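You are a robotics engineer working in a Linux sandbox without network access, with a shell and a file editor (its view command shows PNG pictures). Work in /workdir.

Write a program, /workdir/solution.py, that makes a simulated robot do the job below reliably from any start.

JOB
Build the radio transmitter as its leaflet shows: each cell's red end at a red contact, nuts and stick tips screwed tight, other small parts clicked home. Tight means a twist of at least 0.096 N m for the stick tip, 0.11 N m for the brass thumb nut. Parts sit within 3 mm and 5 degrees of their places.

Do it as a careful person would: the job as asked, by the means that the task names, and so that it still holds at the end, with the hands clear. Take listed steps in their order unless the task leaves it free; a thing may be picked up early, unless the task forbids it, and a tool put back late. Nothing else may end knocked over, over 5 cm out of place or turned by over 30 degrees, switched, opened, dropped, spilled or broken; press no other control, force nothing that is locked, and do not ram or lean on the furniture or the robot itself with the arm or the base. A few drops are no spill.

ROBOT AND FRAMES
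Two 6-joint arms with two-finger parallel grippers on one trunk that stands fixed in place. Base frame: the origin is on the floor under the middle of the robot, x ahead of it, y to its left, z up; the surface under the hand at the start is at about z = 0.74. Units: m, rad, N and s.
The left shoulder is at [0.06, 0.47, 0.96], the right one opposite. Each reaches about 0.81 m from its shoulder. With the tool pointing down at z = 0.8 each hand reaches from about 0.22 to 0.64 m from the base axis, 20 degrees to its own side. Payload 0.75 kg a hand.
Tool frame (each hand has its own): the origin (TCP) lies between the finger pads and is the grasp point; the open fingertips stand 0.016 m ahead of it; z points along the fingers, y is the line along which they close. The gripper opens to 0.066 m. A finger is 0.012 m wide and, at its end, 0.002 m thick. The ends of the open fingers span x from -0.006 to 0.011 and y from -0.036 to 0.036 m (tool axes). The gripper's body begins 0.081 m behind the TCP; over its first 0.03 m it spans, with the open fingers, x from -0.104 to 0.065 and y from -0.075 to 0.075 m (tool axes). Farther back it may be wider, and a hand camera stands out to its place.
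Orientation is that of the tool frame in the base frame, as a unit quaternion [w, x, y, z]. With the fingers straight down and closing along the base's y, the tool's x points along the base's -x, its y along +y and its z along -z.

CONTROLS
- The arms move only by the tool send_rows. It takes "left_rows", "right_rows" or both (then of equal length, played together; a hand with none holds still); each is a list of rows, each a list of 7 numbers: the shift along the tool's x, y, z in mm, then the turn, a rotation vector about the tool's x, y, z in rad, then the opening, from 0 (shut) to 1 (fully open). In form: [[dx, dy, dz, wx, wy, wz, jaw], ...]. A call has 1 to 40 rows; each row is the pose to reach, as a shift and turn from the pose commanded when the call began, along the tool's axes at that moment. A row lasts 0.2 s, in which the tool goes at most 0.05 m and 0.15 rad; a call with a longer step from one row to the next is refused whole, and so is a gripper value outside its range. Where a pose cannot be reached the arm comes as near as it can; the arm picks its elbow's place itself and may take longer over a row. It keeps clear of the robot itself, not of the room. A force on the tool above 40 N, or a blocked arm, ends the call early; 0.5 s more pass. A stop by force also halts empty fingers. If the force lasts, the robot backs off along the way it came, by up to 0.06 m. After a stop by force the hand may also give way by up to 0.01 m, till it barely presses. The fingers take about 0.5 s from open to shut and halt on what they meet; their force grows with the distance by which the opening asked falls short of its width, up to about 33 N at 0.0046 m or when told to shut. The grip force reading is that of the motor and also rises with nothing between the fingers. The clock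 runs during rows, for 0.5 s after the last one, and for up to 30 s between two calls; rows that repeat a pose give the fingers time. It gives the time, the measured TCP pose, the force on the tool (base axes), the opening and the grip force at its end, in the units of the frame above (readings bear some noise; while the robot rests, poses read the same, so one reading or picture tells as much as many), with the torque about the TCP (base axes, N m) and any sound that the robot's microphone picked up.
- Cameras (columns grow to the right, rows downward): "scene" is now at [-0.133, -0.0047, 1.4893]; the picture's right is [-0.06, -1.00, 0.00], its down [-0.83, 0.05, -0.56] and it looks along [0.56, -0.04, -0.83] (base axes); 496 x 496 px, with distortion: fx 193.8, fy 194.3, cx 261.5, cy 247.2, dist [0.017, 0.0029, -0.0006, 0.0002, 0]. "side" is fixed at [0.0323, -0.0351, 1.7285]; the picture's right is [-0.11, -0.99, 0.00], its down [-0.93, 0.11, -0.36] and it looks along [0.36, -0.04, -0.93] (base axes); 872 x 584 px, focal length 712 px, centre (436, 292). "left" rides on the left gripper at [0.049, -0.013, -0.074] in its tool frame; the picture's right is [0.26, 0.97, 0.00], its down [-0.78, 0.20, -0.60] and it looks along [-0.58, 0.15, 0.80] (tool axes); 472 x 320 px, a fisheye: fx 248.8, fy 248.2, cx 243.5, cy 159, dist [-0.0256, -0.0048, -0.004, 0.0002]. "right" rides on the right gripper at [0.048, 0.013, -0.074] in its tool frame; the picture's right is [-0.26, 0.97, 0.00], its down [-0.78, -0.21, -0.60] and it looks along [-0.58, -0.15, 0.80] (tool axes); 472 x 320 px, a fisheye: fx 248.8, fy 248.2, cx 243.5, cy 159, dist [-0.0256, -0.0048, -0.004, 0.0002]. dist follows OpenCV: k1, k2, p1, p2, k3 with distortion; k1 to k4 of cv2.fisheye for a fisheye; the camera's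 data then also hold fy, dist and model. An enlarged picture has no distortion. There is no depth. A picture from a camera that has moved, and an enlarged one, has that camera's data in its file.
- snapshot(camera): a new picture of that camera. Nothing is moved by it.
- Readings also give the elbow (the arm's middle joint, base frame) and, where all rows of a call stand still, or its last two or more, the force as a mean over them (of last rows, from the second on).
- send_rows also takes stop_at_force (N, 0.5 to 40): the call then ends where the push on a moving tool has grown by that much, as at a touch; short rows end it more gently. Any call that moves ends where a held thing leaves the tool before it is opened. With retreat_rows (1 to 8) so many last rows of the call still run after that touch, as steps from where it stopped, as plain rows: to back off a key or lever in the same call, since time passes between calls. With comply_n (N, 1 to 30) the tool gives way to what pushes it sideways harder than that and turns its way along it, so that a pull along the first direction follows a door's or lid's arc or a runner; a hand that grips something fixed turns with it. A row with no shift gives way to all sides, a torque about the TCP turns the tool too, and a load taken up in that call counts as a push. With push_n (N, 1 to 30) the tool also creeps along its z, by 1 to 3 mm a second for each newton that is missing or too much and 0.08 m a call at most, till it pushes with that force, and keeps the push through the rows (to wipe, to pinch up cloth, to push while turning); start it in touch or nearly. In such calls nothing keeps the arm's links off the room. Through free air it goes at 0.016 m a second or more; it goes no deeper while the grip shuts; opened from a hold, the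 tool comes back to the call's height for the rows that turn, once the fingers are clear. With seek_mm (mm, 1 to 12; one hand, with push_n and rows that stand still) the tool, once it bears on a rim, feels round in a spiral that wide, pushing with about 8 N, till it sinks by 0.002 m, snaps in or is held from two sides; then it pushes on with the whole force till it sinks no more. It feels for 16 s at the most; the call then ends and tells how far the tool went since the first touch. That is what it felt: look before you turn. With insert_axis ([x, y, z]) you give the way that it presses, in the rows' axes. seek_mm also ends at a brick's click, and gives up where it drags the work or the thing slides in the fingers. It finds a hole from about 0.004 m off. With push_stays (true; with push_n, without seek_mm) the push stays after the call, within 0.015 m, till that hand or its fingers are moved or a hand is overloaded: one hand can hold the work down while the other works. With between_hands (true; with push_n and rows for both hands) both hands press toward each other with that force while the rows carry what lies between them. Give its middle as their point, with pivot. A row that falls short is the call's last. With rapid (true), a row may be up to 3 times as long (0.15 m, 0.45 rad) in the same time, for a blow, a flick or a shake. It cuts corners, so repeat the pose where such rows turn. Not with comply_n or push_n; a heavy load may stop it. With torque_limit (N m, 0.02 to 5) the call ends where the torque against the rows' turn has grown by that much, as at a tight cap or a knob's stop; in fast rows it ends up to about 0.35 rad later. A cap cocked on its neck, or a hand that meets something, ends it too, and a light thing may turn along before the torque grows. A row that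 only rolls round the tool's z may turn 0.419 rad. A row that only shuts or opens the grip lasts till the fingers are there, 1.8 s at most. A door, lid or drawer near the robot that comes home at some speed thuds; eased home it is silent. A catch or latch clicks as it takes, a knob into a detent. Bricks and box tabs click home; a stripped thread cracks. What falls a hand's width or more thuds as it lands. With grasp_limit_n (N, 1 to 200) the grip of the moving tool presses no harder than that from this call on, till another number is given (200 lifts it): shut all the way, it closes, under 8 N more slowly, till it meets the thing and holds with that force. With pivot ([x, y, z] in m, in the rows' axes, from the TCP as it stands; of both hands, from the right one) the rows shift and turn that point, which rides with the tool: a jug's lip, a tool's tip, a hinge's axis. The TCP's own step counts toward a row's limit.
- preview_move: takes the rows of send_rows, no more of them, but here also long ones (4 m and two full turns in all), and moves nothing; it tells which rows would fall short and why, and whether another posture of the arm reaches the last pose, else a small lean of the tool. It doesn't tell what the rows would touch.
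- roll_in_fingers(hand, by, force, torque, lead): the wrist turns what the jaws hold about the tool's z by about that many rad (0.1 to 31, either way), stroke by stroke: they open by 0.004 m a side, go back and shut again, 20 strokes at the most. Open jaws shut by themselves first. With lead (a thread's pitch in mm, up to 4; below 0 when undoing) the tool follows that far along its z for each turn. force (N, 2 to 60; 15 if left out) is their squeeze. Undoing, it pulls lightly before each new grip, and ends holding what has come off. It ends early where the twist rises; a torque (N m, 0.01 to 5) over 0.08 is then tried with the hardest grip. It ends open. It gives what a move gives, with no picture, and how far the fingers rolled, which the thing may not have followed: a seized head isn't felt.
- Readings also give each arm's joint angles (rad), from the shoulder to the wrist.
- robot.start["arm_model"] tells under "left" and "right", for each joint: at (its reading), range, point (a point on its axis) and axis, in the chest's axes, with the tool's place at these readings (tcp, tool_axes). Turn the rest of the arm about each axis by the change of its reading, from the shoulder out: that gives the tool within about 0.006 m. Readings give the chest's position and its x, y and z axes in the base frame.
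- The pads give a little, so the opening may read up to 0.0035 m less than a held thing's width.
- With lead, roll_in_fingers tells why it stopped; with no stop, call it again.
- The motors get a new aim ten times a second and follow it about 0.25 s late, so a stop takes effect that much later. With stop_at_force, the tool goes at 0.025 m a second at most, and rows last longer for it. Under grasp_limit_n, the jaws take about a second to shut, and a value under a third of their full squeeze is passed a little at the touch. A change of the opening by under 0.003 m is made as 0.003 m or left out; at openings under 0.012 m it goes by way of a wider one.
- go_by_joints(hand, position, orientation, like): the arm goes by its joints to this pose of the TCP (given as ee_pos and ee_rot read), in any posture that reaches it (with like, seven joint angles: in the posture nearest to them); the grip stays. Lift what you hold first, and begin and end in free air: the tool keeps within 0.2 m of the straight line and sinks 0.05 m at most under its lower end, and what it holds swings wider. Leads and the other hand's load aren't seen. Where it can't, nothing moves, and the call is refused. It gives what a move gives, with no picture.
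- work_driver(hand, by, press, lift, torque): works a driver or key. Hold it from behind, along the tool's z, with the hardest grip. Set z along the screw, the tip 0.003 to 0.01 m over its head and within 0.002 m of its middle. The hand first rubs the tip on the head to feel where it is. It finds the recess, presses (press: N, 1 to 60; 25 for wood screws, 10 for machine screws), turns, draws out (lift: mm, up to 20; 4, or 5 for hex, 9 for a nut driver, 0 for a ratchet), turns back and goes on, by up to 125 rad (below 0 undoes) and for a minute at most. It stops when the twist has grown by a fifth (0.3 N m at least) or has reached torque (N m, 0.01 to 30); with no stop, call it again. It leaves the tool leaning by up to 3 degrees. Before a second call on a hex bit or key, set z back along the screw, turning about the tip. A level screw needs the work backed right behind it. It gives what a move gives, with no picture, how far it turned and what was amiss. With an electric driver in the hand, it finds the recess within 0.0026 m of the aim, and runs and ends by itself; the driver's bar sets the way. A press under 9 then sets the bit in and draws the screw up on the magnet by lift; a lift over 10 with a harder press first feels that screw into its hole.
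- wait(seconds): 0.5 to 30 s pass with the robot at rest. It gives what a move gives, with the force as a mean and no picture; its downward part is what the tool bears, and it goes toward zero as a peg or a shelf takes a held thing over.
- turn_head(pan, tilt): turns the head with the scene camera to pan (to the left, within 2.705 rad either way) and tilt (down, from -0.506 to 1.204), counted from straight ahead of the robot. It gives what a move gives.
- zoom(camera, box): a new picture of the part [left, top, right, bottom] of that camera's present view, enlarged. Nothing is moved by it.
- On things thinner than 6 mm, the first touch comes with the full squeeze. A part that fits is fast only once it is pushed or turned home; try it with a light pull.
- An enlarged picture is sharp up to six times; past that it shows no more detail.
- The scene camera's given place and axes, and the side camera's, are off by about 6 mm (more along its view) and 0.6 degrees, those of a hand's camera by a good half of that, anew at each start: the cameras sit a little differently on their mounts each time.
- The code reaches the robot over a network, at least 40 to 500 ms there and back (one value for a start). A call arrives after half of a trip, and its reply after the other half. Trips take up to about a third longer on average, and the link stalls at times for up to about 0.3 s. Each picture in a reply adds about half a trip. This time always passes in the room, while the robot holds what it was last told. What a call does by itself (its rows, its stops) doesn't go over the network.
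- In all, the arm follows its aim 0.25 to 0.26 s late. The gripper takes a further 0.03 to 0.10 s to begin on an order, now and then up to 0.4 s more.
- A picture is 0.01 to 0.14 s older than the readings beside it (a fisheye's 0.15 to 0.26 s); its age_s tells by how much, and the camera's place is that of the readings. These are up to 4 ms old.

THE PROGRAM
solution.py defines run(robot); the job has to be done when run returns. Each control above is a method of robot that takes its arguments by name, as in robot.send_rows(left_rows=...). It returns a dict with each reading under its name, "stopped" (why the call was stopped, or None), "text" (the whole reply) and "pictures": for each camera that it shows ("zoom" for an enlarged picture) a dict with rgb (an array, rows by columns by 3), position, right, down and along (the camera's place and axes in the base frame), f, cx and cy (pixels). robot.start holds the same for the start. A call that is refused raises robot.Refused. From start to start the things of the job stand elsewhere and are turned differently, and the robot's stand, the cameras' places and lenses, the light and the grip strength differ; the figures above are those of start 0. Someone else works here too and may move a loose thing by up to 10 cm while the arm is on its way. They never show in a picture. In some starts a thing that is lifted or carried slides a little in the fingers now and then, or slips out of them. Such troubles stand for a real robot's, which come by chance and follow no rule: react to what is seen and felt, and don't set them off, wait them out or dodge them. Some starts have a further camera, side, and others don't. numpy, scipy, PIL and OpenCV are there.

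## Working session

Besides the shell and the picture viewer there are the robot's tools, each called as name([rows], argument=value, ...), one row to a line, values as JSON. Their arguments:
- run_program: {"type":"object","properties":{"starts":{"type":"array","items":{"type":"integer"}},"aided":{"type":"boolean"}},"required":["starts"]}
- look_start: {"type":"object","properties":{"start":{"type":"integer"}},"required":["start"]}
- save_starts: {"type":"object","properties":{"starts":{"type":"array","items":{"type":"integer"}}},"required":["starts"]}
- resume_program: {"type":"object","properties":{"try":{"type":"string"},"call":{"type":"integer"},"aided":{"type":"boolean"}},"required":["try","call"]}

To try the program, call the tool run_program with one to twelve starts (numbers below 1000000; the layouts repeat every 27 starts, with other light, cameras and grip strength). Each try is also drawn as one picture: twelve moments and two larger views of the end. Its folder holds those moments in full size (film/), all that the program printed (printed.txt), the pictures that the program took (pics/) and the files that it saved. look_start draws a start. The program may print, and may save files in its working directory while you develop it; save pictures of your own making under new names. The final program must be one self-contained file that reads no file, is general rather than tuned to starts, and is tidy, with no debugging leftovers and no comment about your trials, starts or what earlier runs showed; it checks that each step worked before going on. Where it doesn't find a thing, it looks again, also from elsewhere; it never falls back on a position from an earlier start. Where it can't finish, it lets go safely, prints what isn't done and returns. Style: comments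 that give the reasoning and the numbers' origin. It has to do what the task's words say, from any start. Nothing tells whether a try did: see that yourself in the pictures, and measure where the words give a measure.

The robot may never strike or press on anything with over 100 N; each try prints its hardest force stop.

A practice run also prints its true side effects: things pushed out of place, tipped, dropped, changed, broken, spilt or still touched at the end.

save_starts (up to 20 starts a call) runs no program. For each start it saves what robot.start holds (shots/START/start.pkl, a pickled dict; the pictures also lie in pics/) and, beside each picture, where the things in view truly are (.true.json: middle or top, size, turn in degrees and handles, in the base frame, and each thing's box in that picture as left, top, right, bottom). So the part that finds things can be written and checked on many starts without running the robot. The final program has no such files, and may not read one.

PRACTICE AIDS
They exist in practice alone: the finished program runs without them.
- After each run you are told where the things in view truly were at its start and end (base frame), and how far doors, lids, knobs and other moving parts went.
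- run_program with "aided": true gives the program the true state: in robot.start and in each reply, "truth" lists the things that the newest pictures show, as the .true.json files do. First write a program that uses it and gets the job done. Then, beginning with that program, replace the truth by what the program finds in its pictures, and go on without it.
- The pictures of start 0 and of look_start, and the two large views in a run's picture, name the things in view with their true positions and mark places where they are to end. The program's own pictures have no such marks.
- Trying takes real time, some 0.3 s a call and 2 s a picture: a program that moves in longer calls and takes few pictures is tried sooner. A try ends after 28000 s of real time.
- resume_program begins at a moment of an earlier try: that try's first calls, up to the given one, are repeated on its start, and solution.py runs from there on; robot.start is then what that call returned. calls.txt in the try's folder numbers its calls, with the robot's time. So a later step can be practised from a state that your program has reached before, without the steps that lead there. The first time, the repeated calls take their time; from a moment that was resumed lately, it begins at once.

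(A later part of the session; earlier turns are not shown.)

View /tmp/m1.png

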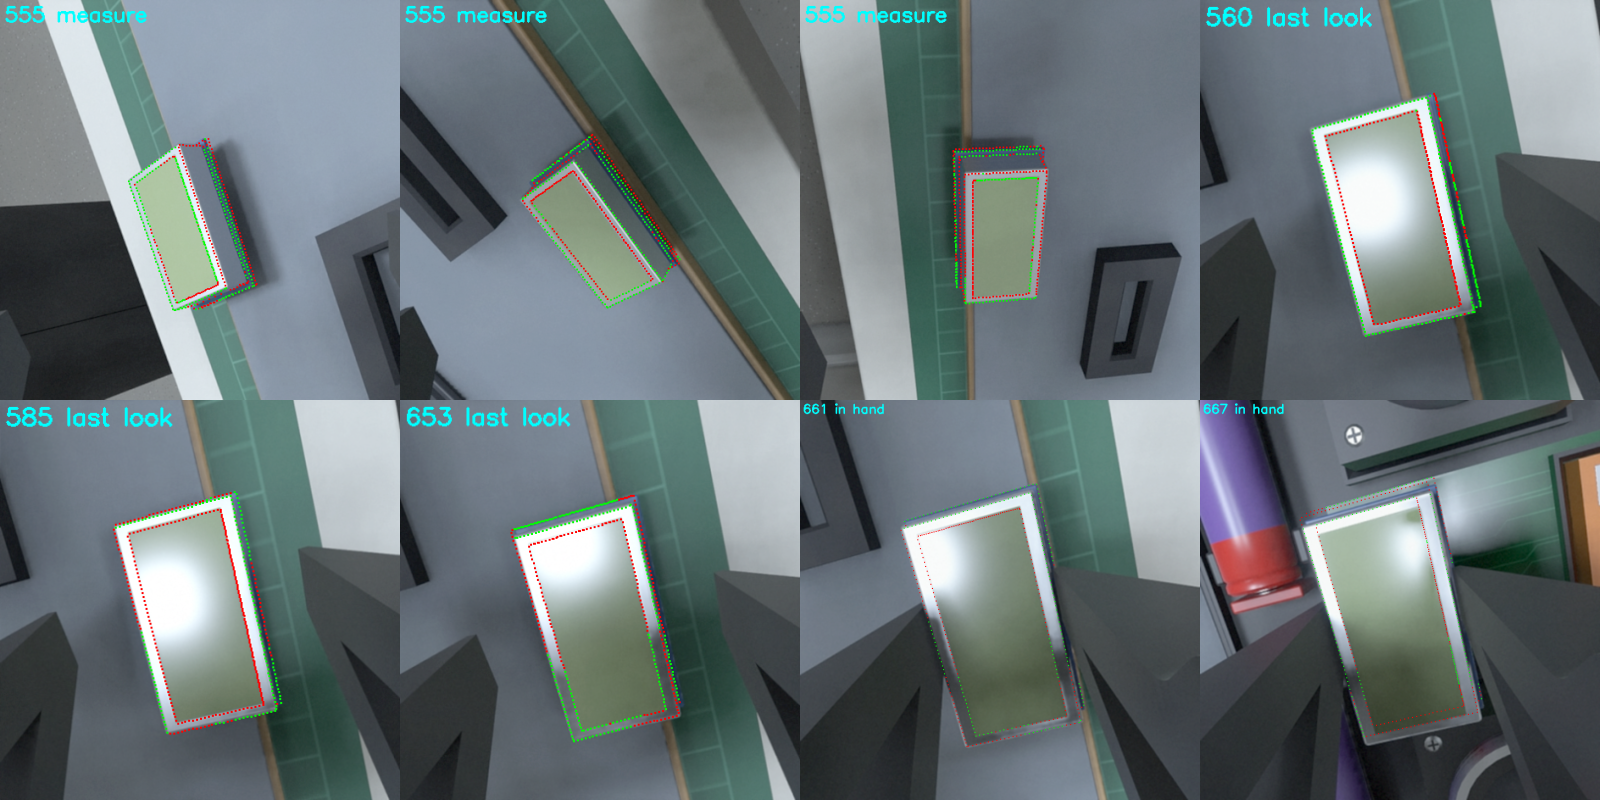

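View /tmp/m.png

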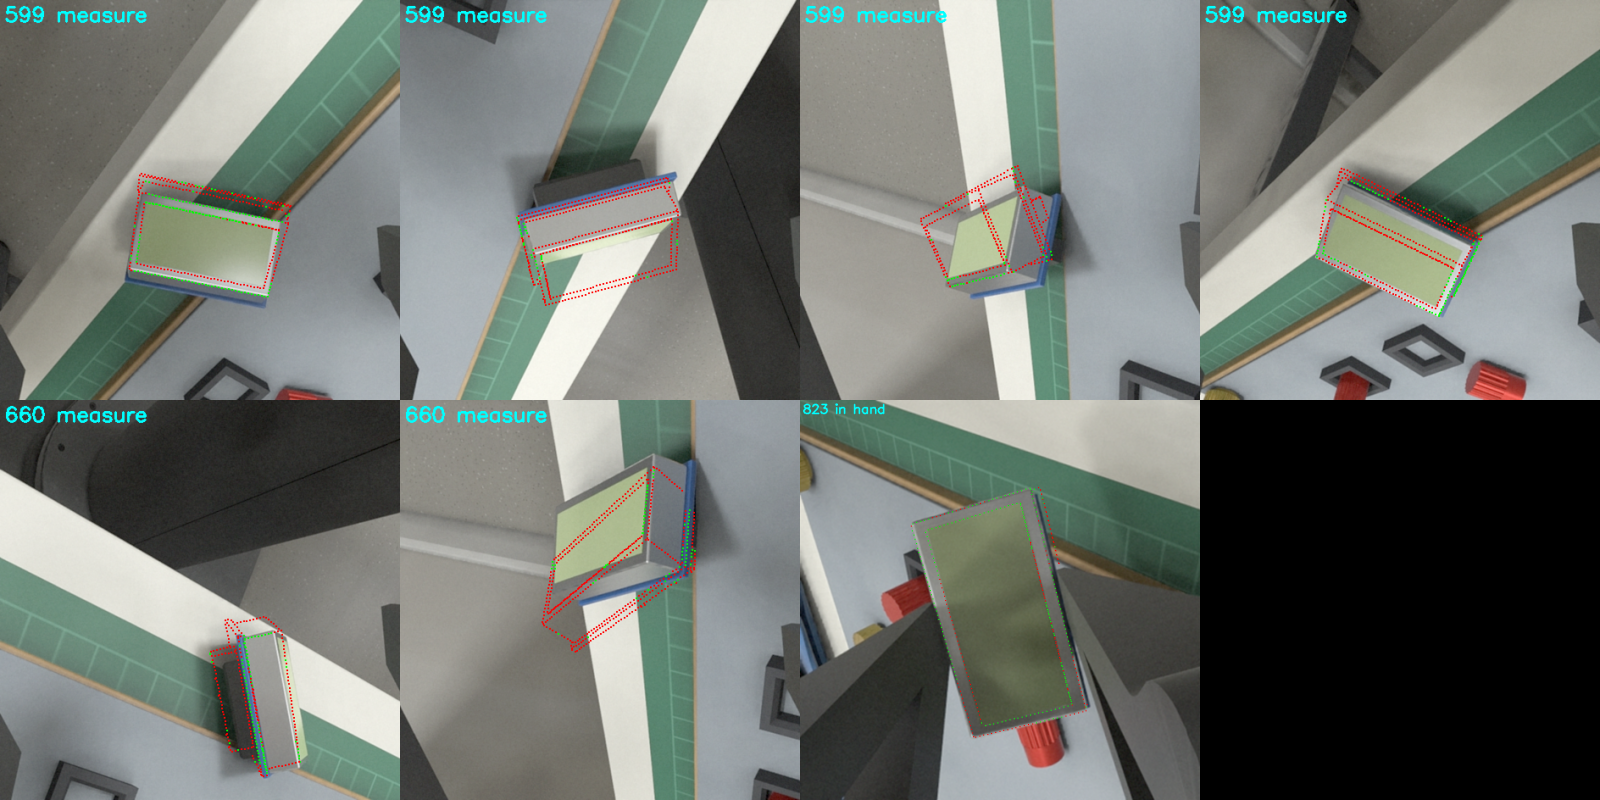

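```bash
cd /workdir && wc -l src/*.py dev/*.py dev/*.sh && cat src/00_head.py src/10_geometry.py src/15_kit.py
```

```text
    16 src/00_head.py
   181 src/10_geometry.py
   125 src/15_kit.py
   282 src/20_vision.py
   259 src/25_finding.py
    69 src/30_kinematics.py
   325 src/40_hand.py
   258 src/50_planning.py
   293 src/60_bench.py
   333 src/70_skills.py
   192 src/80_job.py
    61 dev/base.py
   102 dev/core.py
    79 dev/core2.py
   185 dev/exp.py
     6 dev/ld.py
    78 dev/models.py
    12 dev/see.py
     8 dev/sheet.py
    11 dev/show.py
    33 dev/sum.py
    17 dev/t_measure.py
    11 dev/t_parts.py
    15 dev/t_stock.py
     3 dev/tr.sh
  2954 total
"""Builds the radio transmitter kit with two arms, in the order of its leaflet.

The head camera finds the board, the case and the loose parts. Each hand camera first measures, on
the case, where its own arm truly is, and then measures each part before and after it is gripped.
A planner picks the hand and the grip, and sets a part down in between where it has to be turned
over or handed across. Parts are seated by feel, and every step is checked in a picture.
"""

import contextlib
import functools
import itertools
from dataclasses import dataclass

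import cv2
import numpy as np
from scipy.spatial.transform import Rotation
# ----------------------------------------------------------------------------------------------
# Rigid motions. Poses are 4 x 4 matrices, lengths are in mm and angles in rad throughout.
# ----------------------------------------------------------------------------------------------

DEG = np.pi / 180
EX, EY, EZ = np.eye(3)


def unit(v):
    return np.asarray(v, float) / max(np.linalg.norm(v), 1e-12)


def rot(v):
    """Rotation matrix of a rotation vector."""
    return cv2.Rodrigues(np.asarray(v, float))[0]


def about_y(a):
    """The rotation matrix for an angle, or one for each of many."""
    c, s, R = np.cos(a), np.sin(a), np.zeros(np.shape(a) + (3, 3))
    R[..., 0, 0], R[..., 0, 2], R[..., 2, 0], R[..., 2, 2], R[..., 1, 1] = c, s, -s, c, 1
    return R


def about_z(a):
    c, s, R = np.cos(a), np.sin(a), np.zeros(np.shape(a) + (3, 3))
    R[..., 0, 0], R[..., 0, 1], R[..., 1, 0], R[..., 1, 1], R[..., 2, 2] = c, -s, s, c, 1
    return R


def rotvec(R):
    return Rotation.from_matrix(R).as_rotvec()


def angle_between(a, b):
    return float(np.arccos(np.clip(unit(a) @ unit(b), -1, 1)))


def swing(a, b):
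    """The smallest rotation that takes direction a to direction b."""
    axis = np.cross(a, b)
    if np.linalg.norm(axis) < 1e-9:
        axis = np.cross(a, EX if abs(unit(a)[0]) < 0.9 else EY)
    return rot(unit(axis) * angle_between(a, b))


def pose(p=(0, 0, 0), R=np.eye(3)):
    """A pose from a place and a rotation; many of either give many poses."""
    T = np.zeros(np.broadcast_shapes(np.shape(p)[:-1], R.shape[:-2]) + (4, 4))
    T[..., :3, :3], T[..., :3, 3], T[..., 3, 3] = R, p, 1
    return T


def inv(T):
    return pose(-T[:3, :3].T @ T[:3, 3], T[:3, :3].T)


def apply(T, points):
    return np.asarray(points, float) @ T[:3, :3].T + T[:3, 3]


def shifted(T, d):
    return pose(T[:3, 3] + d, T[:3, :3])


def about(pivot, R):
    """The motion that turns everything by R about a point."""
    return pose(pivot - R @ pivot, R)


def nudged(T, d):
    """T shifted by d[:3] and turned about its own origin by d[3:], both in the outer axes."""
    return pose(T[:3, 3] + d[:3], rot(d[3:]) @ T[:3, :3])


def gap(T, U):
    """The nudge that takes T to U."""
    return np.r_[U[:3, 3] - T[:3, 3], rotvec(U[:3, :3] @ T[:3, :3].T)]


def ramp(x, low, high):
    return np.clip((x - low) / (high - low), 0, 1)


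def skew(v):
    return np.array([[0, -v[2], v[1]], [v[2], 0, -v[0]], [-v[1], v[0], 0]])


def spread(mm, degrees, frame=None, T=None):
    """Covariance of a nudge with these standard deviations (one or three each).

    With a frame, they hold along its axes and about its origin, and the nudge is that of the pose T.
    """
    C = np.diag(np.r_[np.ones(3) * mm, np.ones(3) * degrees * DEG] ** 2)
    if frame is None:
        return C
    carry = np.eye(6)
    carry[:3, 3:] = skew(frame[:3, 3] - T[:3, 3])
    A = carry @ np.kron(np.eye(2), frame[:3, :3])
    return A @ C @ A.T


# ----------------------------------------------------------------------------------------------
# Shapes: a mesh is a list of convex pieces, which can be drawn and have edges to look for.
# ----------------------------------------------------------------------------------------------

# The kit's colours, as the cameras show them on a level face.
PAINTS = dict(table=(190, 195, 195), board=(112, 128, 148), wood=(140, 105, 60), mat=(55, 115, 95),
              black=(52, 54, 62), hole=(25, 26, 30), metal=(170, 175, 185), white=(235, 238, 240),
              green=(45, 125, 75), teal=(50, 145, 145), lime=(180, 215, 160), blue=(70, 118, 205),
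              purple=(125, 85, 200), red=(190, 40, 40), orange=(250, 165, 95), gold=(205, 180, 70),
              brass=(150, 120, 45), bore=(70, 60, 30))
PAINT = {name: number for number, name in enumerate(PAINTS)}


class Piece:
    """The convex solid between a lower and an upper ring of points (counter-clockwise from above).

    On a round piece the edges between the side faces count only where they form the outline.
    """

    def __init__(self, low, high, colour, top=None, bottom=None, is_round=False):
        self.low, self.high, self.is_round = np.array(low, float), np.array(high, float), is_round
        self.colours = colour, top or colour, bottom or colour

    def moved(self, T):
        return Piece(apply(T, self.low), apply(T, self.high), *self.colours, self.is_round)


def ring(points, z):
    return np.c_[points, np.full(len(points), z)]


def oblong(x, y, dx, dy, z):
    return ring(np.array([[-1, -1], [1, -1], [1, 1], [-1, 1]]) * [dx / 2, dy / 2] + [x, y], z)


def block(x, y, dx, dy, z0, z1, colour, top=None):
    return Piece(oblong(x, y, dx, dy, z0), oblong(x, y, dx, dy, z1), colour, top)


def rod(r, z0, z1, colour, at=(0, 0), r1=None, sides=24, top=None, bottom=None, phase=0.0):
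    a = phase + np.arange(sides) * 2 * np.pi / sides
    circle = np.c_[np.cos(a), np.sin(a)]
    return Piece(ring(circle * r + at, z0), ring(circle * (r if r1 is None else r1) + at, z1),
                 colour, top, bottom, sides > 8)


def fence(x, y, dx, dy, wall, z0, z1, colour):
    """Four walls round an opening of dx by dy."""
    return ([block(x + s * (dx + wall) / 2, y, wall, dy + 2 * wall, z0, z1, colour) for s in (-1, 1)]
            + [block(x, y + s * (dy + wall) / 2, dx, wall, z0, z1, colour) for s in (-1, 1)])


class Mesh:
    def __init__(self, pieces):
        self.pieces = pieces
        self.faces, colours, ends, sides, smooth = [], [], [], [], []
        for piece in pieces:
            low, high, n, k = piece.low, piece.high, len(piece.low), len(self.faces)
            self.faces += [high, low[::-1]]
            colours += [piece.colours[1], piece.colours[2]] + [piece.colours[0]] * n
            for i in range(n):
                j = (i + 1) % n
                self.faces.append(np.array([low[i], low[j], high[j], high[i]]))
                ends += [(high[i], high[j]), (low[i], low[j]), (low[j], high[j])]
                sides += [(k + 2 + i, k), (k + 2 + i, k + 1), (k + 2 + i, k + 2 + j)]
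                smooth += [False, False, piece.is_round]
        self.paints, self.ends = np.array([PAINT[c] for c in colours]), np.array(ends)
        self.colours = np.array([PAINTS[c] for c in colours], np.float32)
        self.sides, self.smooth = np.array(sides), np.array(smooth)
        self.normals = np.array([unit(np.cross(f[len(f) // 2] - f[0], f[3 * len(f) // 4] - f[len(f) // 4]))
                                 for f in self.faces])
        self.levels = np.array([n @ f.mean(0) for n, f in zip(self.normals, self.faces)])
        self.points = np.vstack(self.faces)
        self.first = np.cumsum([0] + [len(f) for f in self.faces])

    def contains(self, points):
        outside = points @ self.normals.T > self.levels
        starts = np.cumsum([0] + [len(piece.low) + 2 for piece in self.pieces[:-1]])
        return ~np.logical_or.reduceat(outside, starts, axis=1).all(1)
# ----------------------------------------------------------------------------------------------
# The kit. Sizes are measured in hand-camera pictures, to about 0.3 mm. The bench frame has its
# origin on the board's top under the case's middle, x towards the leaflet and y to the left.
# A part's own frame has its origin in the middle of its underside, z up as it is fitted.
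# ----------------------------------------------------------------------------------------------

TABLE = -8.0                                # the board is this thick
BOARD_X, BOARD_Y = (-200, 138), (-299, 299)
AERIAL_HOLDER = pose((-50, -255, 1))


def board_pieces():
    pieces = [block(-31.8, 0, 337.2, 597.6, TABLE + 1, 0, 'wood', top='board'),
              block(-35.5, 0, 369, 619.2, TABLE, TABLE + 1, 'mat')]
    pieces += fence(*AERIAL_HOLDER[:2, 3], 17, 17, 6, 0, 12, 'black')
    pieces += fence(-145, -60, 7.4, 31.4, 9.2, 0, 8.4, 'black')     # for the display
    for y in (-150, -195):                                          # for the stick tips
        pieces += fence(-165, y, 15, 15, 4, 0, 5, 'black')
    return pieces + [block(x + a * 11.9, 215 + b * 22.3, 3.8, 4.3, 0, 4.7, 'black')     # cradles for the cells
                     for x in (-170, -125) for a in (-1, 1) for b in (-1, 1)]


def case_pieces():
    pieces = [block(0, 0, 132, 190, 0, 5.5, 'black'), block(15, 0, 84, 46, 5.5, 5.6, 'green')]
    pieces += fence(0, 0, 120, 178.3, 2.1, 5.5, 11.4, 'black')      # the rim that centres the cover
    pieces += fence(42, 0, 25, 37, 2.1, 5.6, 11.5, 'black')         # the radio's socket
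    pieces += fence(-12, 0, 8, 32, 1.6, 5.6, 23, 'black') + [block(-12, 0, 8, 32, 5.6, 16, 'hole')]     # the display's
    for s in (1, -1):
        pieces += fence(6, s * 52, 47, 47, 2.2, 5.5, 11.5, 'black')                     # a stick unit's
        pot, stud, y = (51, s * 48), (6, s * 84), s * 41
        pieces += [rod(4.9, 5.5, 27.4, 'black', pot), rod(6.5, 27.4, 33.6, 'green', pot),
                   rod(2.9, 33.6, 50.4, 'metal', pot),
                   rod(4.35, 5.5, 37, 'brass', stud, sides=6, phase=np.pi / 6), rod(2.4, 37, 47.8, 'metal', stud)]
        # A cell's bay: its bed, a red contact at the -y end, a black one, and four clips.
        pieces += [block(-44, y, 13.9, 66.5, 5.5, 8.6, 'black'), block(-44, y - 34.6, 17.5, 2.65, 5.5, 21.4, 'red'),
                   block(-44, y + 34.6, 17.5, 2.65, 5.5, 21.4, 'black')]
        pieces += [block(-44 + a * 10.9, y + b * 25, 2, 7.5, 5.5, 17.9, 'black') for a in (1, -1) for b in (1, -1)]
    return pieces


def cover_pieces():
    """Holes are drawn as thin dark discs."""
    pieces = [block(0, 0, 132, 190, 0, 34, 'metal', top='white'), block(10.5, 0, 21.4, 13, 34, 50, 'black'),
              block(-47, 0, 21.7, 167, 34, 34.05, 'teal'), block(-12, 0, 18.3, 37.2, 34, 34.05, 'black'),
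              rod(4.9, 34, 34.05, 'hole', (42, 0), sides=12)]
    for s in (1, -1):
        pieces += [rod(19.8, 34, 34.05, 'black', (6, s * 52), sides=32), rod(3, 34, 34.05, 'black', (6, s * 84), sides=12),
                   rod(4.4, 34, 34.05, 'hole', (51, s * 48), sides=12)]
    return pieces


def finger_pieces(opening):
    """The fingers in the tool frame: wedges that thicken towards the gripper's body."""
    def section(s, x0, x1, inner, outer, z):
        return oblong((x0 + x1) / 2, s * (opening + inner + outer) / 2, x1 - x0, outer - inner, z)

    return [piece for s in (1, -1) for piece in (
        Piece(section(s, -17, 18, 2.5, 27, -36), section(s, -1.5, 9, 0, 2.2, 16), 'black'),
        Piece(section(s, -25, 22, 5, 42, -81), section(s, -17, 18, 2.5, 27, -36), 'black'))]


BOARD, CASE = Mesh(board_pieces()), Mesh(case_pieces())
# Room kept for what stands round the board: the leaflet, the tray and its bottles, the shirts.
SURROUNDINGS = Mesh([block(265, 60, 200, 440, TABLE, 300, 'table'), block(-40, 522, 380, 400, TABLE, 22, 'table'),
                     block(-40, 560, 380, 400, TABLE, 100, 'table'), block(-50, -535, 260, 400, TABLE, 35, 'table'),
                     block(220, -520, 280, 400, TABLE, 70, 'table')])
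PITCH = 0.8         # of the threads
UPRIGHT, LYING, UPSIDE_DOWN = (0, 0), (0, 90), (0, 180)


@dataclass(eq=False)
class Kind:
    name: str
    pieces: list
    colour: str         # what it is told by
    symmetry: int       # in how many turns about z it looks and fits the same; 0 if it is round
    pinches: list       # places for the pads: (point, axis along which they close, width, price)
    rests: list         # attitudes that it keeps on the board, in degrees about x and about y
    rights: float       # from so many degrees it falls back upright; half of its tipping angle
    seats: list         # its places in the case
    entry: float        # how far above its seat it may first touch
    clicks: bool = False
    twist: float = 0.0  # N m at which it counts as tight, if it is screwed on

    def __post_init__(self):
        self.mesh = Mesh(self.pieces)
        self.corners = np.unique(self.mesh.points.round(1), axis=0)
        self.middle = (self.corners.min(0) + self.corners.max(0)) / 2
        self.radius = np.linalg.norm(self.corners - self.middle, axis=1).max()


def pair(x, y, z, R=np.eye(3)):
    return [pose((x, y, z), R), pose((x, -y, z), R)]


CELL = Kind('cell', [rod(9, 0, 52, 'purple', bottom='metal'), rod(9, 52, 64.6, 'red', top='metal')], 'purple', 0,
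            [((0, 0, 32.3), EY, 18, 0)], [LYING], 0,
            [shifted(T, 32.3 * EY) for T in pair(-44, 41, 17.6, rot(90 * DEG * EX))], 12.8, True)    # red end towards -y
STICK = Kind('stick unit', [block(0, 0, 46, 46, 0, 29.5, 'black'), rod(18.3, 29.5, 34.5, 'metal', top='white', sides=32),
                            rod(15.5, 34.5, 34.6, 'black', sides=32), rod(2.8, 34.5, 49.5, 'black', sides=12),
                            rod(2.2, 49.5, 57, 'metal', sides=12)], 'black', 4,
             [((0, 0, 21), EY, 46, 0)], [UPRIGHT, LYING], 25, pair(6, 52, 5.5), 6)
RADIO = Kind('radio module', [Piece(oblong(0, 0, 21, 33, 0), oblong(0, 0, 24, 36, 1.5), 'orange'),
                              block(0, 0, 24, 36, 1.5, 16, 'orange'), rod(3.8, 16, 35, 'gold', sides=12),
                              rod(2.4, 35, 43, 'gold', sides=12)], 'orange', 2,
             [((0, 0, 11), EY, 36, 0), ((0, 0, 11), EX, 24, 0)]
             + [((0, 0, 25), about_z(a * DEG) @ EY, 7.6, 0.2) for a in (0, 45, 90, 135)],
             [UPRIGHT, LYING, (90, 0)], 22, [pose((42, 0, 5.5))], 6, True)
DISPLAY = Kind('display', [block(0, 0, 6, 30, 0, 7, 'black'), block(0, 0, 24, 42, 7, 8.6, 'blue'),
                           block(0, 0, 21.4, 39.4, 8.6, 19, 'metal'),
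                           block(0, 0, 17, 36, 19, 19.05, 'lime')], 'lime', 2,
               [((0, 0, 16), EX, 23.6, 0), ((0, 0, 16), EY, 41.6, 0)], [UPRIGHT, LYING, UPSIDE_DOWN], 0,
               [pose((-12, 0, 15.4))], 7.6, True)
COVER = Kind('cover', cover_pieces(), 'teal', 1, [((10.5, 0, 44), EX, 22, 0), ((10.5, 0, 44), EY, 13.5, 0.3)], [UPRIGHT], 0,
             [pose((0, 0, 5.5))], 14)
NUT = Kind('thumb nut', [rod(6.4, 0, 3, 'gold'), rod(9.9, 3, 13, 'gold'), rod(2.8, 13, 13.05, 'bore', sides=12),
                         rod(3.8, -0.05, 0, 'bore', sides=12)], 'gold', 0,
           [((0, 0, 8.5), EY, 19.7, 0)], [UPRIGHT, LYING, UPSIDE_DOWN], 20, pair(6, 84, 39.4), 8.4, twist=0.11)
KNOB = Kind('trim knob', [rod(8.85, 0, 14.6, 'blue'), rod(6.4, 14.6, 15, 'metal'), rod(3, -0.05, 0, 'hole', sides=12)], 'blue', 0,
            [((0, 0, 8.5), EY, 18, 0)], [UPRIGHT, LYING, UPSIDE_DOWN], 25, pair(51, 48, 40.8), 9.6, True)
TIP = Kind('stick tip', [rod(6.3, 0, 8, 'red'), rod(6.6, 8, 20, 'red'), rod(2.8, -0.05, 0, 'hole', sides=12)], 'red', 0,
           [((0, 0, 13), EY, 13.2, 0)], [UPRIGHT, LYING, UPSIDE_DOWN], 15, pair(6, 52, 55.5), 7, twist=0.096)
AERIAL = Kind('aerial', [rod(6.4, 0, 26, 'black'), rod(6.4, 26, 34, 'black', r1=4.5), rod(4.5, 34, 91, 'black', r1=3.8)],
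              'black', 0, [((0, 0, 20), EY, 12.8, 0), ((0, 0, 45), EY, 8.8, 0.8)], [LYING], 0, [pose((42, 0, 40.5))], 8, True)
LEAFLET = CELL, STICK, RADIO, DISPLAY, COVER, NUT, KNOB, TIP, AERIAL        # in the order of its steps
```

```bash
cd /workdir && cat src/20_vision.py
```

```text
# ----------------------------------------------------------------------------------------------
# Seeing: draw the shapes as a camera would see them, then move them till their edges lie on the
# picture's edges.
# ----------------------------------------------------------------------------------------------

class View:
    """An undistorted picture and the camera's pose T (x right, y down, z along its sight)."""

    def __init__(self, rgb, f, cx, cy, T):
        self.rgb, self.f, self.centre, self.T = rgb, f, np.array([cx, cy]), T
        self.size = rgb.shape[1::-1]
        self.smooth = cv2.GaussianBlur(rgb.astype(np.float32), (0, 0), 0.7)

    def project(self, points):
        c = apply(inv(self.T), points)
        return self.f * c[..., :2] / np.maximum(c[..., 2:], 1e-3) + self.centre

    def ray(self, pixel):
        return self.T[:3, :3] @ unit(np.r_[(np.asarray(pixel) - self.centre) / self.f, 1])

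    def on_level(self, pixel, z):
        d = self.ray(pixel)
        return self.T[:3, 3] + d * (z - self.T[2, 3]) / d[2]

    def inside(self, pixels, margin=0):
        return np.all((pixels >= margin) & (pixels <= np.array(self.size) - 1 - margin), axis=-1)

    def shrunk(self, share):
        size = np.round(np.array(self.size) * share).astype(int)
        share = size[0] / self.size[0]
        return View(cv2.resize(self.rgb, tuple(size), interpolation=cv2.INTER_AREA), self.f * share,
                    *((self.centre + 0.5) * share - 0.5), self.T)


def tone(rgb):
    """Brightness on a scale where a step is a ratio, so edges of black plastic count as well."""
    return np.log(np.asarray(rgb, np.float32) + 25)


def clip_near(points, near=4.0):
    kept = []
    for a, b in zip(points, np.roll(points, -1, 0)):
        if a[2] >= near:
            kept.append(a)
        if (a[2] >= near) != (b[2] >= near):
            kept.append(a + (b - a) * (near - a[2]) / (b[2] - a[2]))
    return np.array(kept)


class Drawing:
    """What a view would show of things [(mesh, pose)]: colour, paint, 1 / depth and whose each pixel is."""

    def __init__(self, view, things, over=None):
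        W, H = view.size
        if over is None:
            self.rgb = np.full((H, W, 3), 193, np.float32)
            self.nearness, self.paint = np.zeros((H, W), np.float32), np.full((H, W), PAINT['table'], np.uint8)
        else:
            self.rgb, self.nearness, self.paint = over.rgb.copy(), over.nearness.copy(), over.paint.copy()
        self.owner = np.full((H, W), -1, np.int16)
        xs = ((np.arange(W) - view.centre[0]) / view.f).astype(np.float32)
        ys = ((np.arange(H) - view.centre[1]) / view.f).astype(np.float32)
        for number, (mesh, T) in enumerate(things):
            M = inv(view.T) @ T
            normals = mesh.normals @ M[:3, :3].T
            levels = mesh.levels + normals @ M[:3, 3]
            points = apply(M, mesh.points)
            pixels = view.f * points[:, :2] / np.maximum(points[:, 2:], 4.0) + view.centre
            starts = mesh.first[:-1]
            low, high = np.minimum.reduceat(pixels, starts), np.maximum.reduceat(pixels, starts)
            cut = np.minimum.reduceat(points[:, 2], starts) < 4.0
            shown = (levels < -1e-6) & (np.maximum.reduceat(points[:, 2], starts) > 4.0)
            shown &= cut | np.all((high >= 0) & (low < view.size), 1)
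            # The room is lit from above: upright faces come out about half as bright as level ones.
            shade = 0.58 + 0.42 * np.clip(mesh.normals @ T[2, :3], -0.3, 1)
            for k in np.flatnonzero(shown):
                corners = pixels[mesh.first[k]:mesh.first[k + 1]]
                if cut[k]:
                    clipped = clip_near(points[mesh.first[k]:mesh.first[k + 1]])
                    corners = view.f * clipped[:, :2] / clipped[:, 2:] + view.centre
                x0, y0 = np.maximum(corners.min(0), 0).astype(int)
                x1, y1 = np.minimum(corners.max(0) + 2, view.size).astype(int)
                if x1 <= x0 or y1 <= y0:
                    continue
                mask = np.zeros((y1 - y0, x1 - x0), np.uint8)
                cv2.fillConvexPoly(mask, np.round((corners - (x0, y0)) * 16).astype(np.int32), 1, shift=4)
                a, b, c = (normals[k] / levels[k]).astype(np.float32)
                near = np.minimum((a * xs[x0:x1] + c)[None] + (b * ys[y0:y1])[:, None],
                                  1 / max(points[mesh.first[k]:mesh.first[k + 1], 2].min(), 4.0))
                box = np.s_[y0:y1, x0:x1]
                mask = (mask > 0) & (near > self.nearness[box])
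                np.copyto(self.nearness[box], near, where=mask)
                self.rgb[box][mask] = mesh.colours[k] * shade[k]
                self.paint[box][mask] = mesh.paints[k]
                self.owner[box][mask] = number


def sample(image, pixels):
    pixels = pixels.astype(np.float32)
    return cv2.remap(image, pixels[..., 0], pixels[..., 1], cv2.INTER_LINEAR, borderMode=cv2.BORDER_REPLICATE)


class Edges:
    """Points on the visible edges of a mesh, each with the picture's profile across its edge."""

    def __init__(self, view, mesh, T, drawing, reach, most=700):
        eye = apply(inv(T), view.T[:3, 3])
        facing = (mesh.normals @ eye > mesh.levels)[mesh.sides]
        which = np.flatnonzero(np.where(mesh.smooth, facing.sum(1) == 1, facing.any(1)))
        depth = apply(inv(view.T) @ T, mesh.ends[which])[..., 2]
        which = which[depth.min(1) > 8]
        ends = view.project(apply(T, mesh.ends[which]))
        length = np.minimum(np.linalg.norm(ends[:, 1] - ends[:, 0], axis=1), 1500)
        # One point every 4 px along all the edges laid end to end.
        total = np.cumsum(length)
        at = np.arange(2.0, total[-1] if len(total) else 0, 4.0)
        k = np.searchsorted(total, at)
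        share = 1 - (total[k] - at) / length[k]
        local = mesh.ends[which[k], 0] * (1 - share[:, None]) + mesh.ends[which[k], 1] * share[:, None]
        world = apply(T, local)
        pixels = view.project(world)
        along = (ends[k, 1] - ends[k, 0]) / np.linalg.norm(ends[k, 1] - ends[k, 0], axis=1)[:, None]
        across = along[:, ::-1] * [1, -1]
        keep = view.inside(pixels, 4)
        self.count = 0
        if keep.sum() < 3:
            return
        edge, share, local, world, pixels, along, across = (
            v[keep] for v in (which[k], share, local, world, pixels, along, across))
        depth = apply(inv(view.T), world)[:, 2]
        # An edge shows where nothing stands before it and the drawing's colour changes across it.
        both = pixels[:, None] + np.array([-1.6, 1.6])[:, None] * across[:, None]
        column, row = np.round(both).astype(int).transpose(2, 0, 1)
        behind = 1 / np.maximum(drawing.nearness[row, column], 1e-9)
        step = np.diff(tone(drawing.rgb[row, column]), axis=1)[:, 0]
        contrast = np.linalg.norm(step, axis=1)
        slack = 1.0 + 5 * depth / view.f
        keep = (behind.min(1) > depth - 2.5 * slack) & (contrast > 0.12) & (drawing.owner[row, column] >= 0).any(1)
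        keep &= behind.max(1) > depth - 0.5 * slack
        keep = np.flatnonzero(keep)
        keep = keep[np.linspace(0, len(keep) - 1, min(len(keep), most)).astype(int)]
        self.count = len(keep)
        if not self.count:
            return
        self.view, self.edge, self.share, self.local = view, edge[keep], share[keep], local[keep]
        self.pixels, self.across, self.reach = pixels[keep], across[keep], reach
        self.contrast = contrast[keep]
        offsets = np.arange(-reach - 1, reach + 2)[:, None] * self.across[:, None] + self.pixels[:, None]
        profile = sum(sample(view.smooth, offsets + s * along[keep][:, None]) for s in (-1.3, 0, 1.3)) / 3
        slope = (profile[:, 2:] - profile[:, :-2]) / 2
        # Only a step of the expected sense counts; a fair one scores about 1, however strong.
        sense = step[keep] / self.contrast[:, None]
        self.rise = np.einsum('ntc,nc->nt', slope, sense)
        ratio = np.einsum('ntc,nc->nt', slope / (profile[:, 1:-1] + 25), sense)
        # Bright brass mirrors the room, so either of two of its faces may be the lighter one.
        shiny = np.isin(drawing.paint[row[keep], column[keep]], [PAINT['gold'], PAINT['bore']]).all(1)
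        self.rise[shiny], ratio[shiny] = np.abs(self.rise[shiny]), np.abs(ratio[shiny])
        self.score = np.tanh(np.maximum(ratio, 0) / (0.03 + 0.09 * self.contrast[:, None]))

    def offsets(self, T):
        """How far the points have moved across their edges at pose T, and the rate per nudge."""
        view, world = self.view, apply(T, self.local)
        c = apply(inv(view.T), world)
        moved = np.sum((view.project(world) - self.pixels) * self.across, 1)
        rate = np.c_[self.across, -np.sum(self.across * c[:, :2], 1) / c[:, 2]] * (view.f / c[:, 2:])
        rate = rate @ view.T[:3, :3].T
        return moved, np.c_[rate, np.cross(world - T[:3, 3], rate)]

    def nearest_step(self, moved, width):
        """For each point the likeliest step within about width px of where it is, and its score."""
        rise, t = self.rise, np.arange(-self.reach + 1, self.reach)
        peak = (rise[:, 1:-1] >= rise[:, :-2]) & (rise[:, 1:-1] > rise[:, 2:])
        merit = peak * self.score[:, 1:-1] * np.exp(-0.5 * ((t - moved[:, None]) / width) ** 2)
        k, rows = merit.argmax(1), np.arange(self.count)
        a, b, c = rise[rows, k], rise[rows, k + 1], rise[rows, k + 2]
        fine = np.clip(0.5 * (a - c) / np.minimum(a - 2 * b + c, -1e-6), -0.5, 0.5)
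        return t[k] + fine, self.score[rows, k + 1] * (merit[rows, k] > 0.01)


def search(edge_sets, T, cov, rng):
    """The nudge, of those that cov allows, that puts the most edge points on steps in the pictures."""
    rates = np.vstack([e.offsets(T)[1] for e in edge_sets])
    scores = np.vstack([e.score for e in edge_sets])
    some = np.linspace(0, len(rates) - 1, min(len(rates), 260)).astype(int)
    rates, scores, reach = rates[some], scores[some], edge_sets[0].reach
    root = np.linalg.cholesky(cov + 1e-12 * np.eye(6))
    rates = (rates @ root).astype(np.float32)
    rows = np.arange(len(rates)) * (2 * reach + 1)
    # Steps in the search shrink fastest along the directions that move the picture most.
    gains, axes = np.linalg.eigh(rates.T @ rates / len(rates))
    gains = np.sqrt(np.maximum(gains, 1e-9))
    crowd = rng.normal(size=(1500, 6)) * 1.1
    crowd[0] = 0
    for blur in (5.0, 3.5, 2.4, 1.6, 1.1, 0.8):
        if blur > 0.45 * reach:
            continue
        half = int(2.5 * blur) + 1
        bell = np.exp(-0.5 * (np.arange(-half, half + 1) / blur) ** 2)
        padded = np.pad(scores, ((0, 0), (half, half)))
        table = np.max([w * padded[:, i:i + 2 * reach + 1] for i, w in enumerate(bell)], axis=0)
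        table[:, [0, -1]] = 0
        for _ in range(2):
            at = np.clip(np.round(crowd.astype(np.float32) @ rates.T).astype(np.int32) + reach, 0, 2 * reach)
            merit = table.ravel()[at + rows].mean(1) - 0.004 * np.sum(crowd ** 2, 1)
            best = crowd[np.argsort(-merit)[:40]]
            steps = rng.normal(size=(40, 14, 6)) * np.minimum(0.6 * blur / gains, 0.6) @ axes.T
            crowd = np.vstack([best, (best[:, None] + steps).reshape(-1, 6)])
    return root @ crowd[0]


@dataclass
class Fit:
    T: np.ndarray
    cov: np.ndarray
    match: float        # share of the edge points that lie on a step in the picture
    count: int


def align(views, mesh, T, cov, backdrops=None, play=0.0, seek=True):
    """The mesh's pose that fits the views, starting from T with covariance cov.

    backdrops holds, for each view, a Drawing of everything else, which may hide parts of the mesh.
    Each camera may be about play mm off its given place.
    """
    backdrops = backdrops or [None] * len(views)
    start, prior, rng = T, np.linalg.inv(cov + 1e-12 * np.eye(6)), np.random.default_rng(0)
    slips, play = np.zeros((len(views), 3)), max(play, 1e-3)

    def edges(reach):
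        found = [Edges(v, mesh, shifted(T, s), Drawing(v, [(mesh, shifted(T, s))], b), reach)
                 for v, b, s in zip(views, backdrops, slips)]
        return {k: e for k, e in enumerate(found) if e.count}

    sets = edges(7)
    if seek and sets:
        rates = np.vstack([e.offsets(T)[1] for e in sets.values()])
        doubt = np.sqrt(np.percentile(np.sum(rates @ (cov + spread(play, 0)) * rates, 1), 80))
        T = nudged(T, search(list(edges(int(np.clip(3 * doubt, 6, 60))).values()), T, cov, rng))
        if play > 0.1 and len(views) > 1:
            for k, e in edges(int(np.clip(3 * play * np.abs(rates[:, :3]).max(), 6, 30))).items():
                slips[k] = search([e], T, spread(play, 0), rng)[:3]
        sets = edges(7)
    for widths in ((2.5, 1.8, 1.3, 1.0), (1.5, 1.0, 0.8, 0.8)):
        count = sum(e.count for e in sets.values())
        if count < 8:
            return Fit(start, cov, 0.0, 0)
        for width in widths:
            information = np.eye(6 + slips.size) / play ** 2
            information[:6, :6] = prior
            pull, hits = np.r_[prior @ gap(T, start), -slips.ravel() / play ** 2], 0
            for k, e in sets.items():
                moved, rate = e.offsets(shifted(T, slips[k]))
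                rate = np.c_[rate, np.kron(np.eye(len(views))[k], rate[:, :3])]
                found, score = e.nearest_step(moved, width)
                weight = score / (1 + ((found - moved) / (0.7 * width)) ** 2) ** 2
                # Neighbouring points err together (blur, bevels), so each counts as 1.5 px of noise.
                information += rate.T * weight @ rate / 1.5 ** 2
                pull += rate.T @ (weight * (found - moved)) / 1.5 ** 2
                hits += np.sum((score > 0.35) & (np.abs(found - moved) < 1.3))
            after = np.linalg.inv(information)
            step = after @ pull
            T, slips = nudged(T, step[:6]), slips + step[6:].reshape(-1, 3)
        if widths[0] > 2:
            sets = edges(7)
    return Fit(T, after[:6, :6], hits / count, count)


def mosaic(views, middle, size):
    """One view from several that were taken from the same place, looking at a point."""
    eye = views[0].T[:3, 3]
    along = unit(middle - eye)
    right = unit(np.cross(along, EZ))
    whole = View(np.zeros((size[1], size[0], 3), np.uint8), max(v.f for v in views), (size[0] - 1) / 2, (size[1] - 1) / 2,
                 pose(eye, np.c_[right, np.cross(along, right), along]))
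    rays = np.dstack([*np.meshgrid(*((np.arange(n) - c) / whole.f for n, c in zip(size, whole.centre))), np.ones(size[::-1])])
    rgb, best = np.zeros(whole.rgb.shape), np.zeros(size[::-1])
    for view in views:
        pixels = view.project(apply(whole.T, 1000 * rays))
        inset = np.minimum(pixels, np.array(view.size) - 1 - pixels).min(2)
        rgb[inset > best], best = sample(view.rgb, pixels)[inset > best], np.maximum(inset, best)
    rgb[best == 0] = PAINTS['table']
    return View(rgb.astype(np.uint8), whole.f, *whole.centre, whole.T)
```

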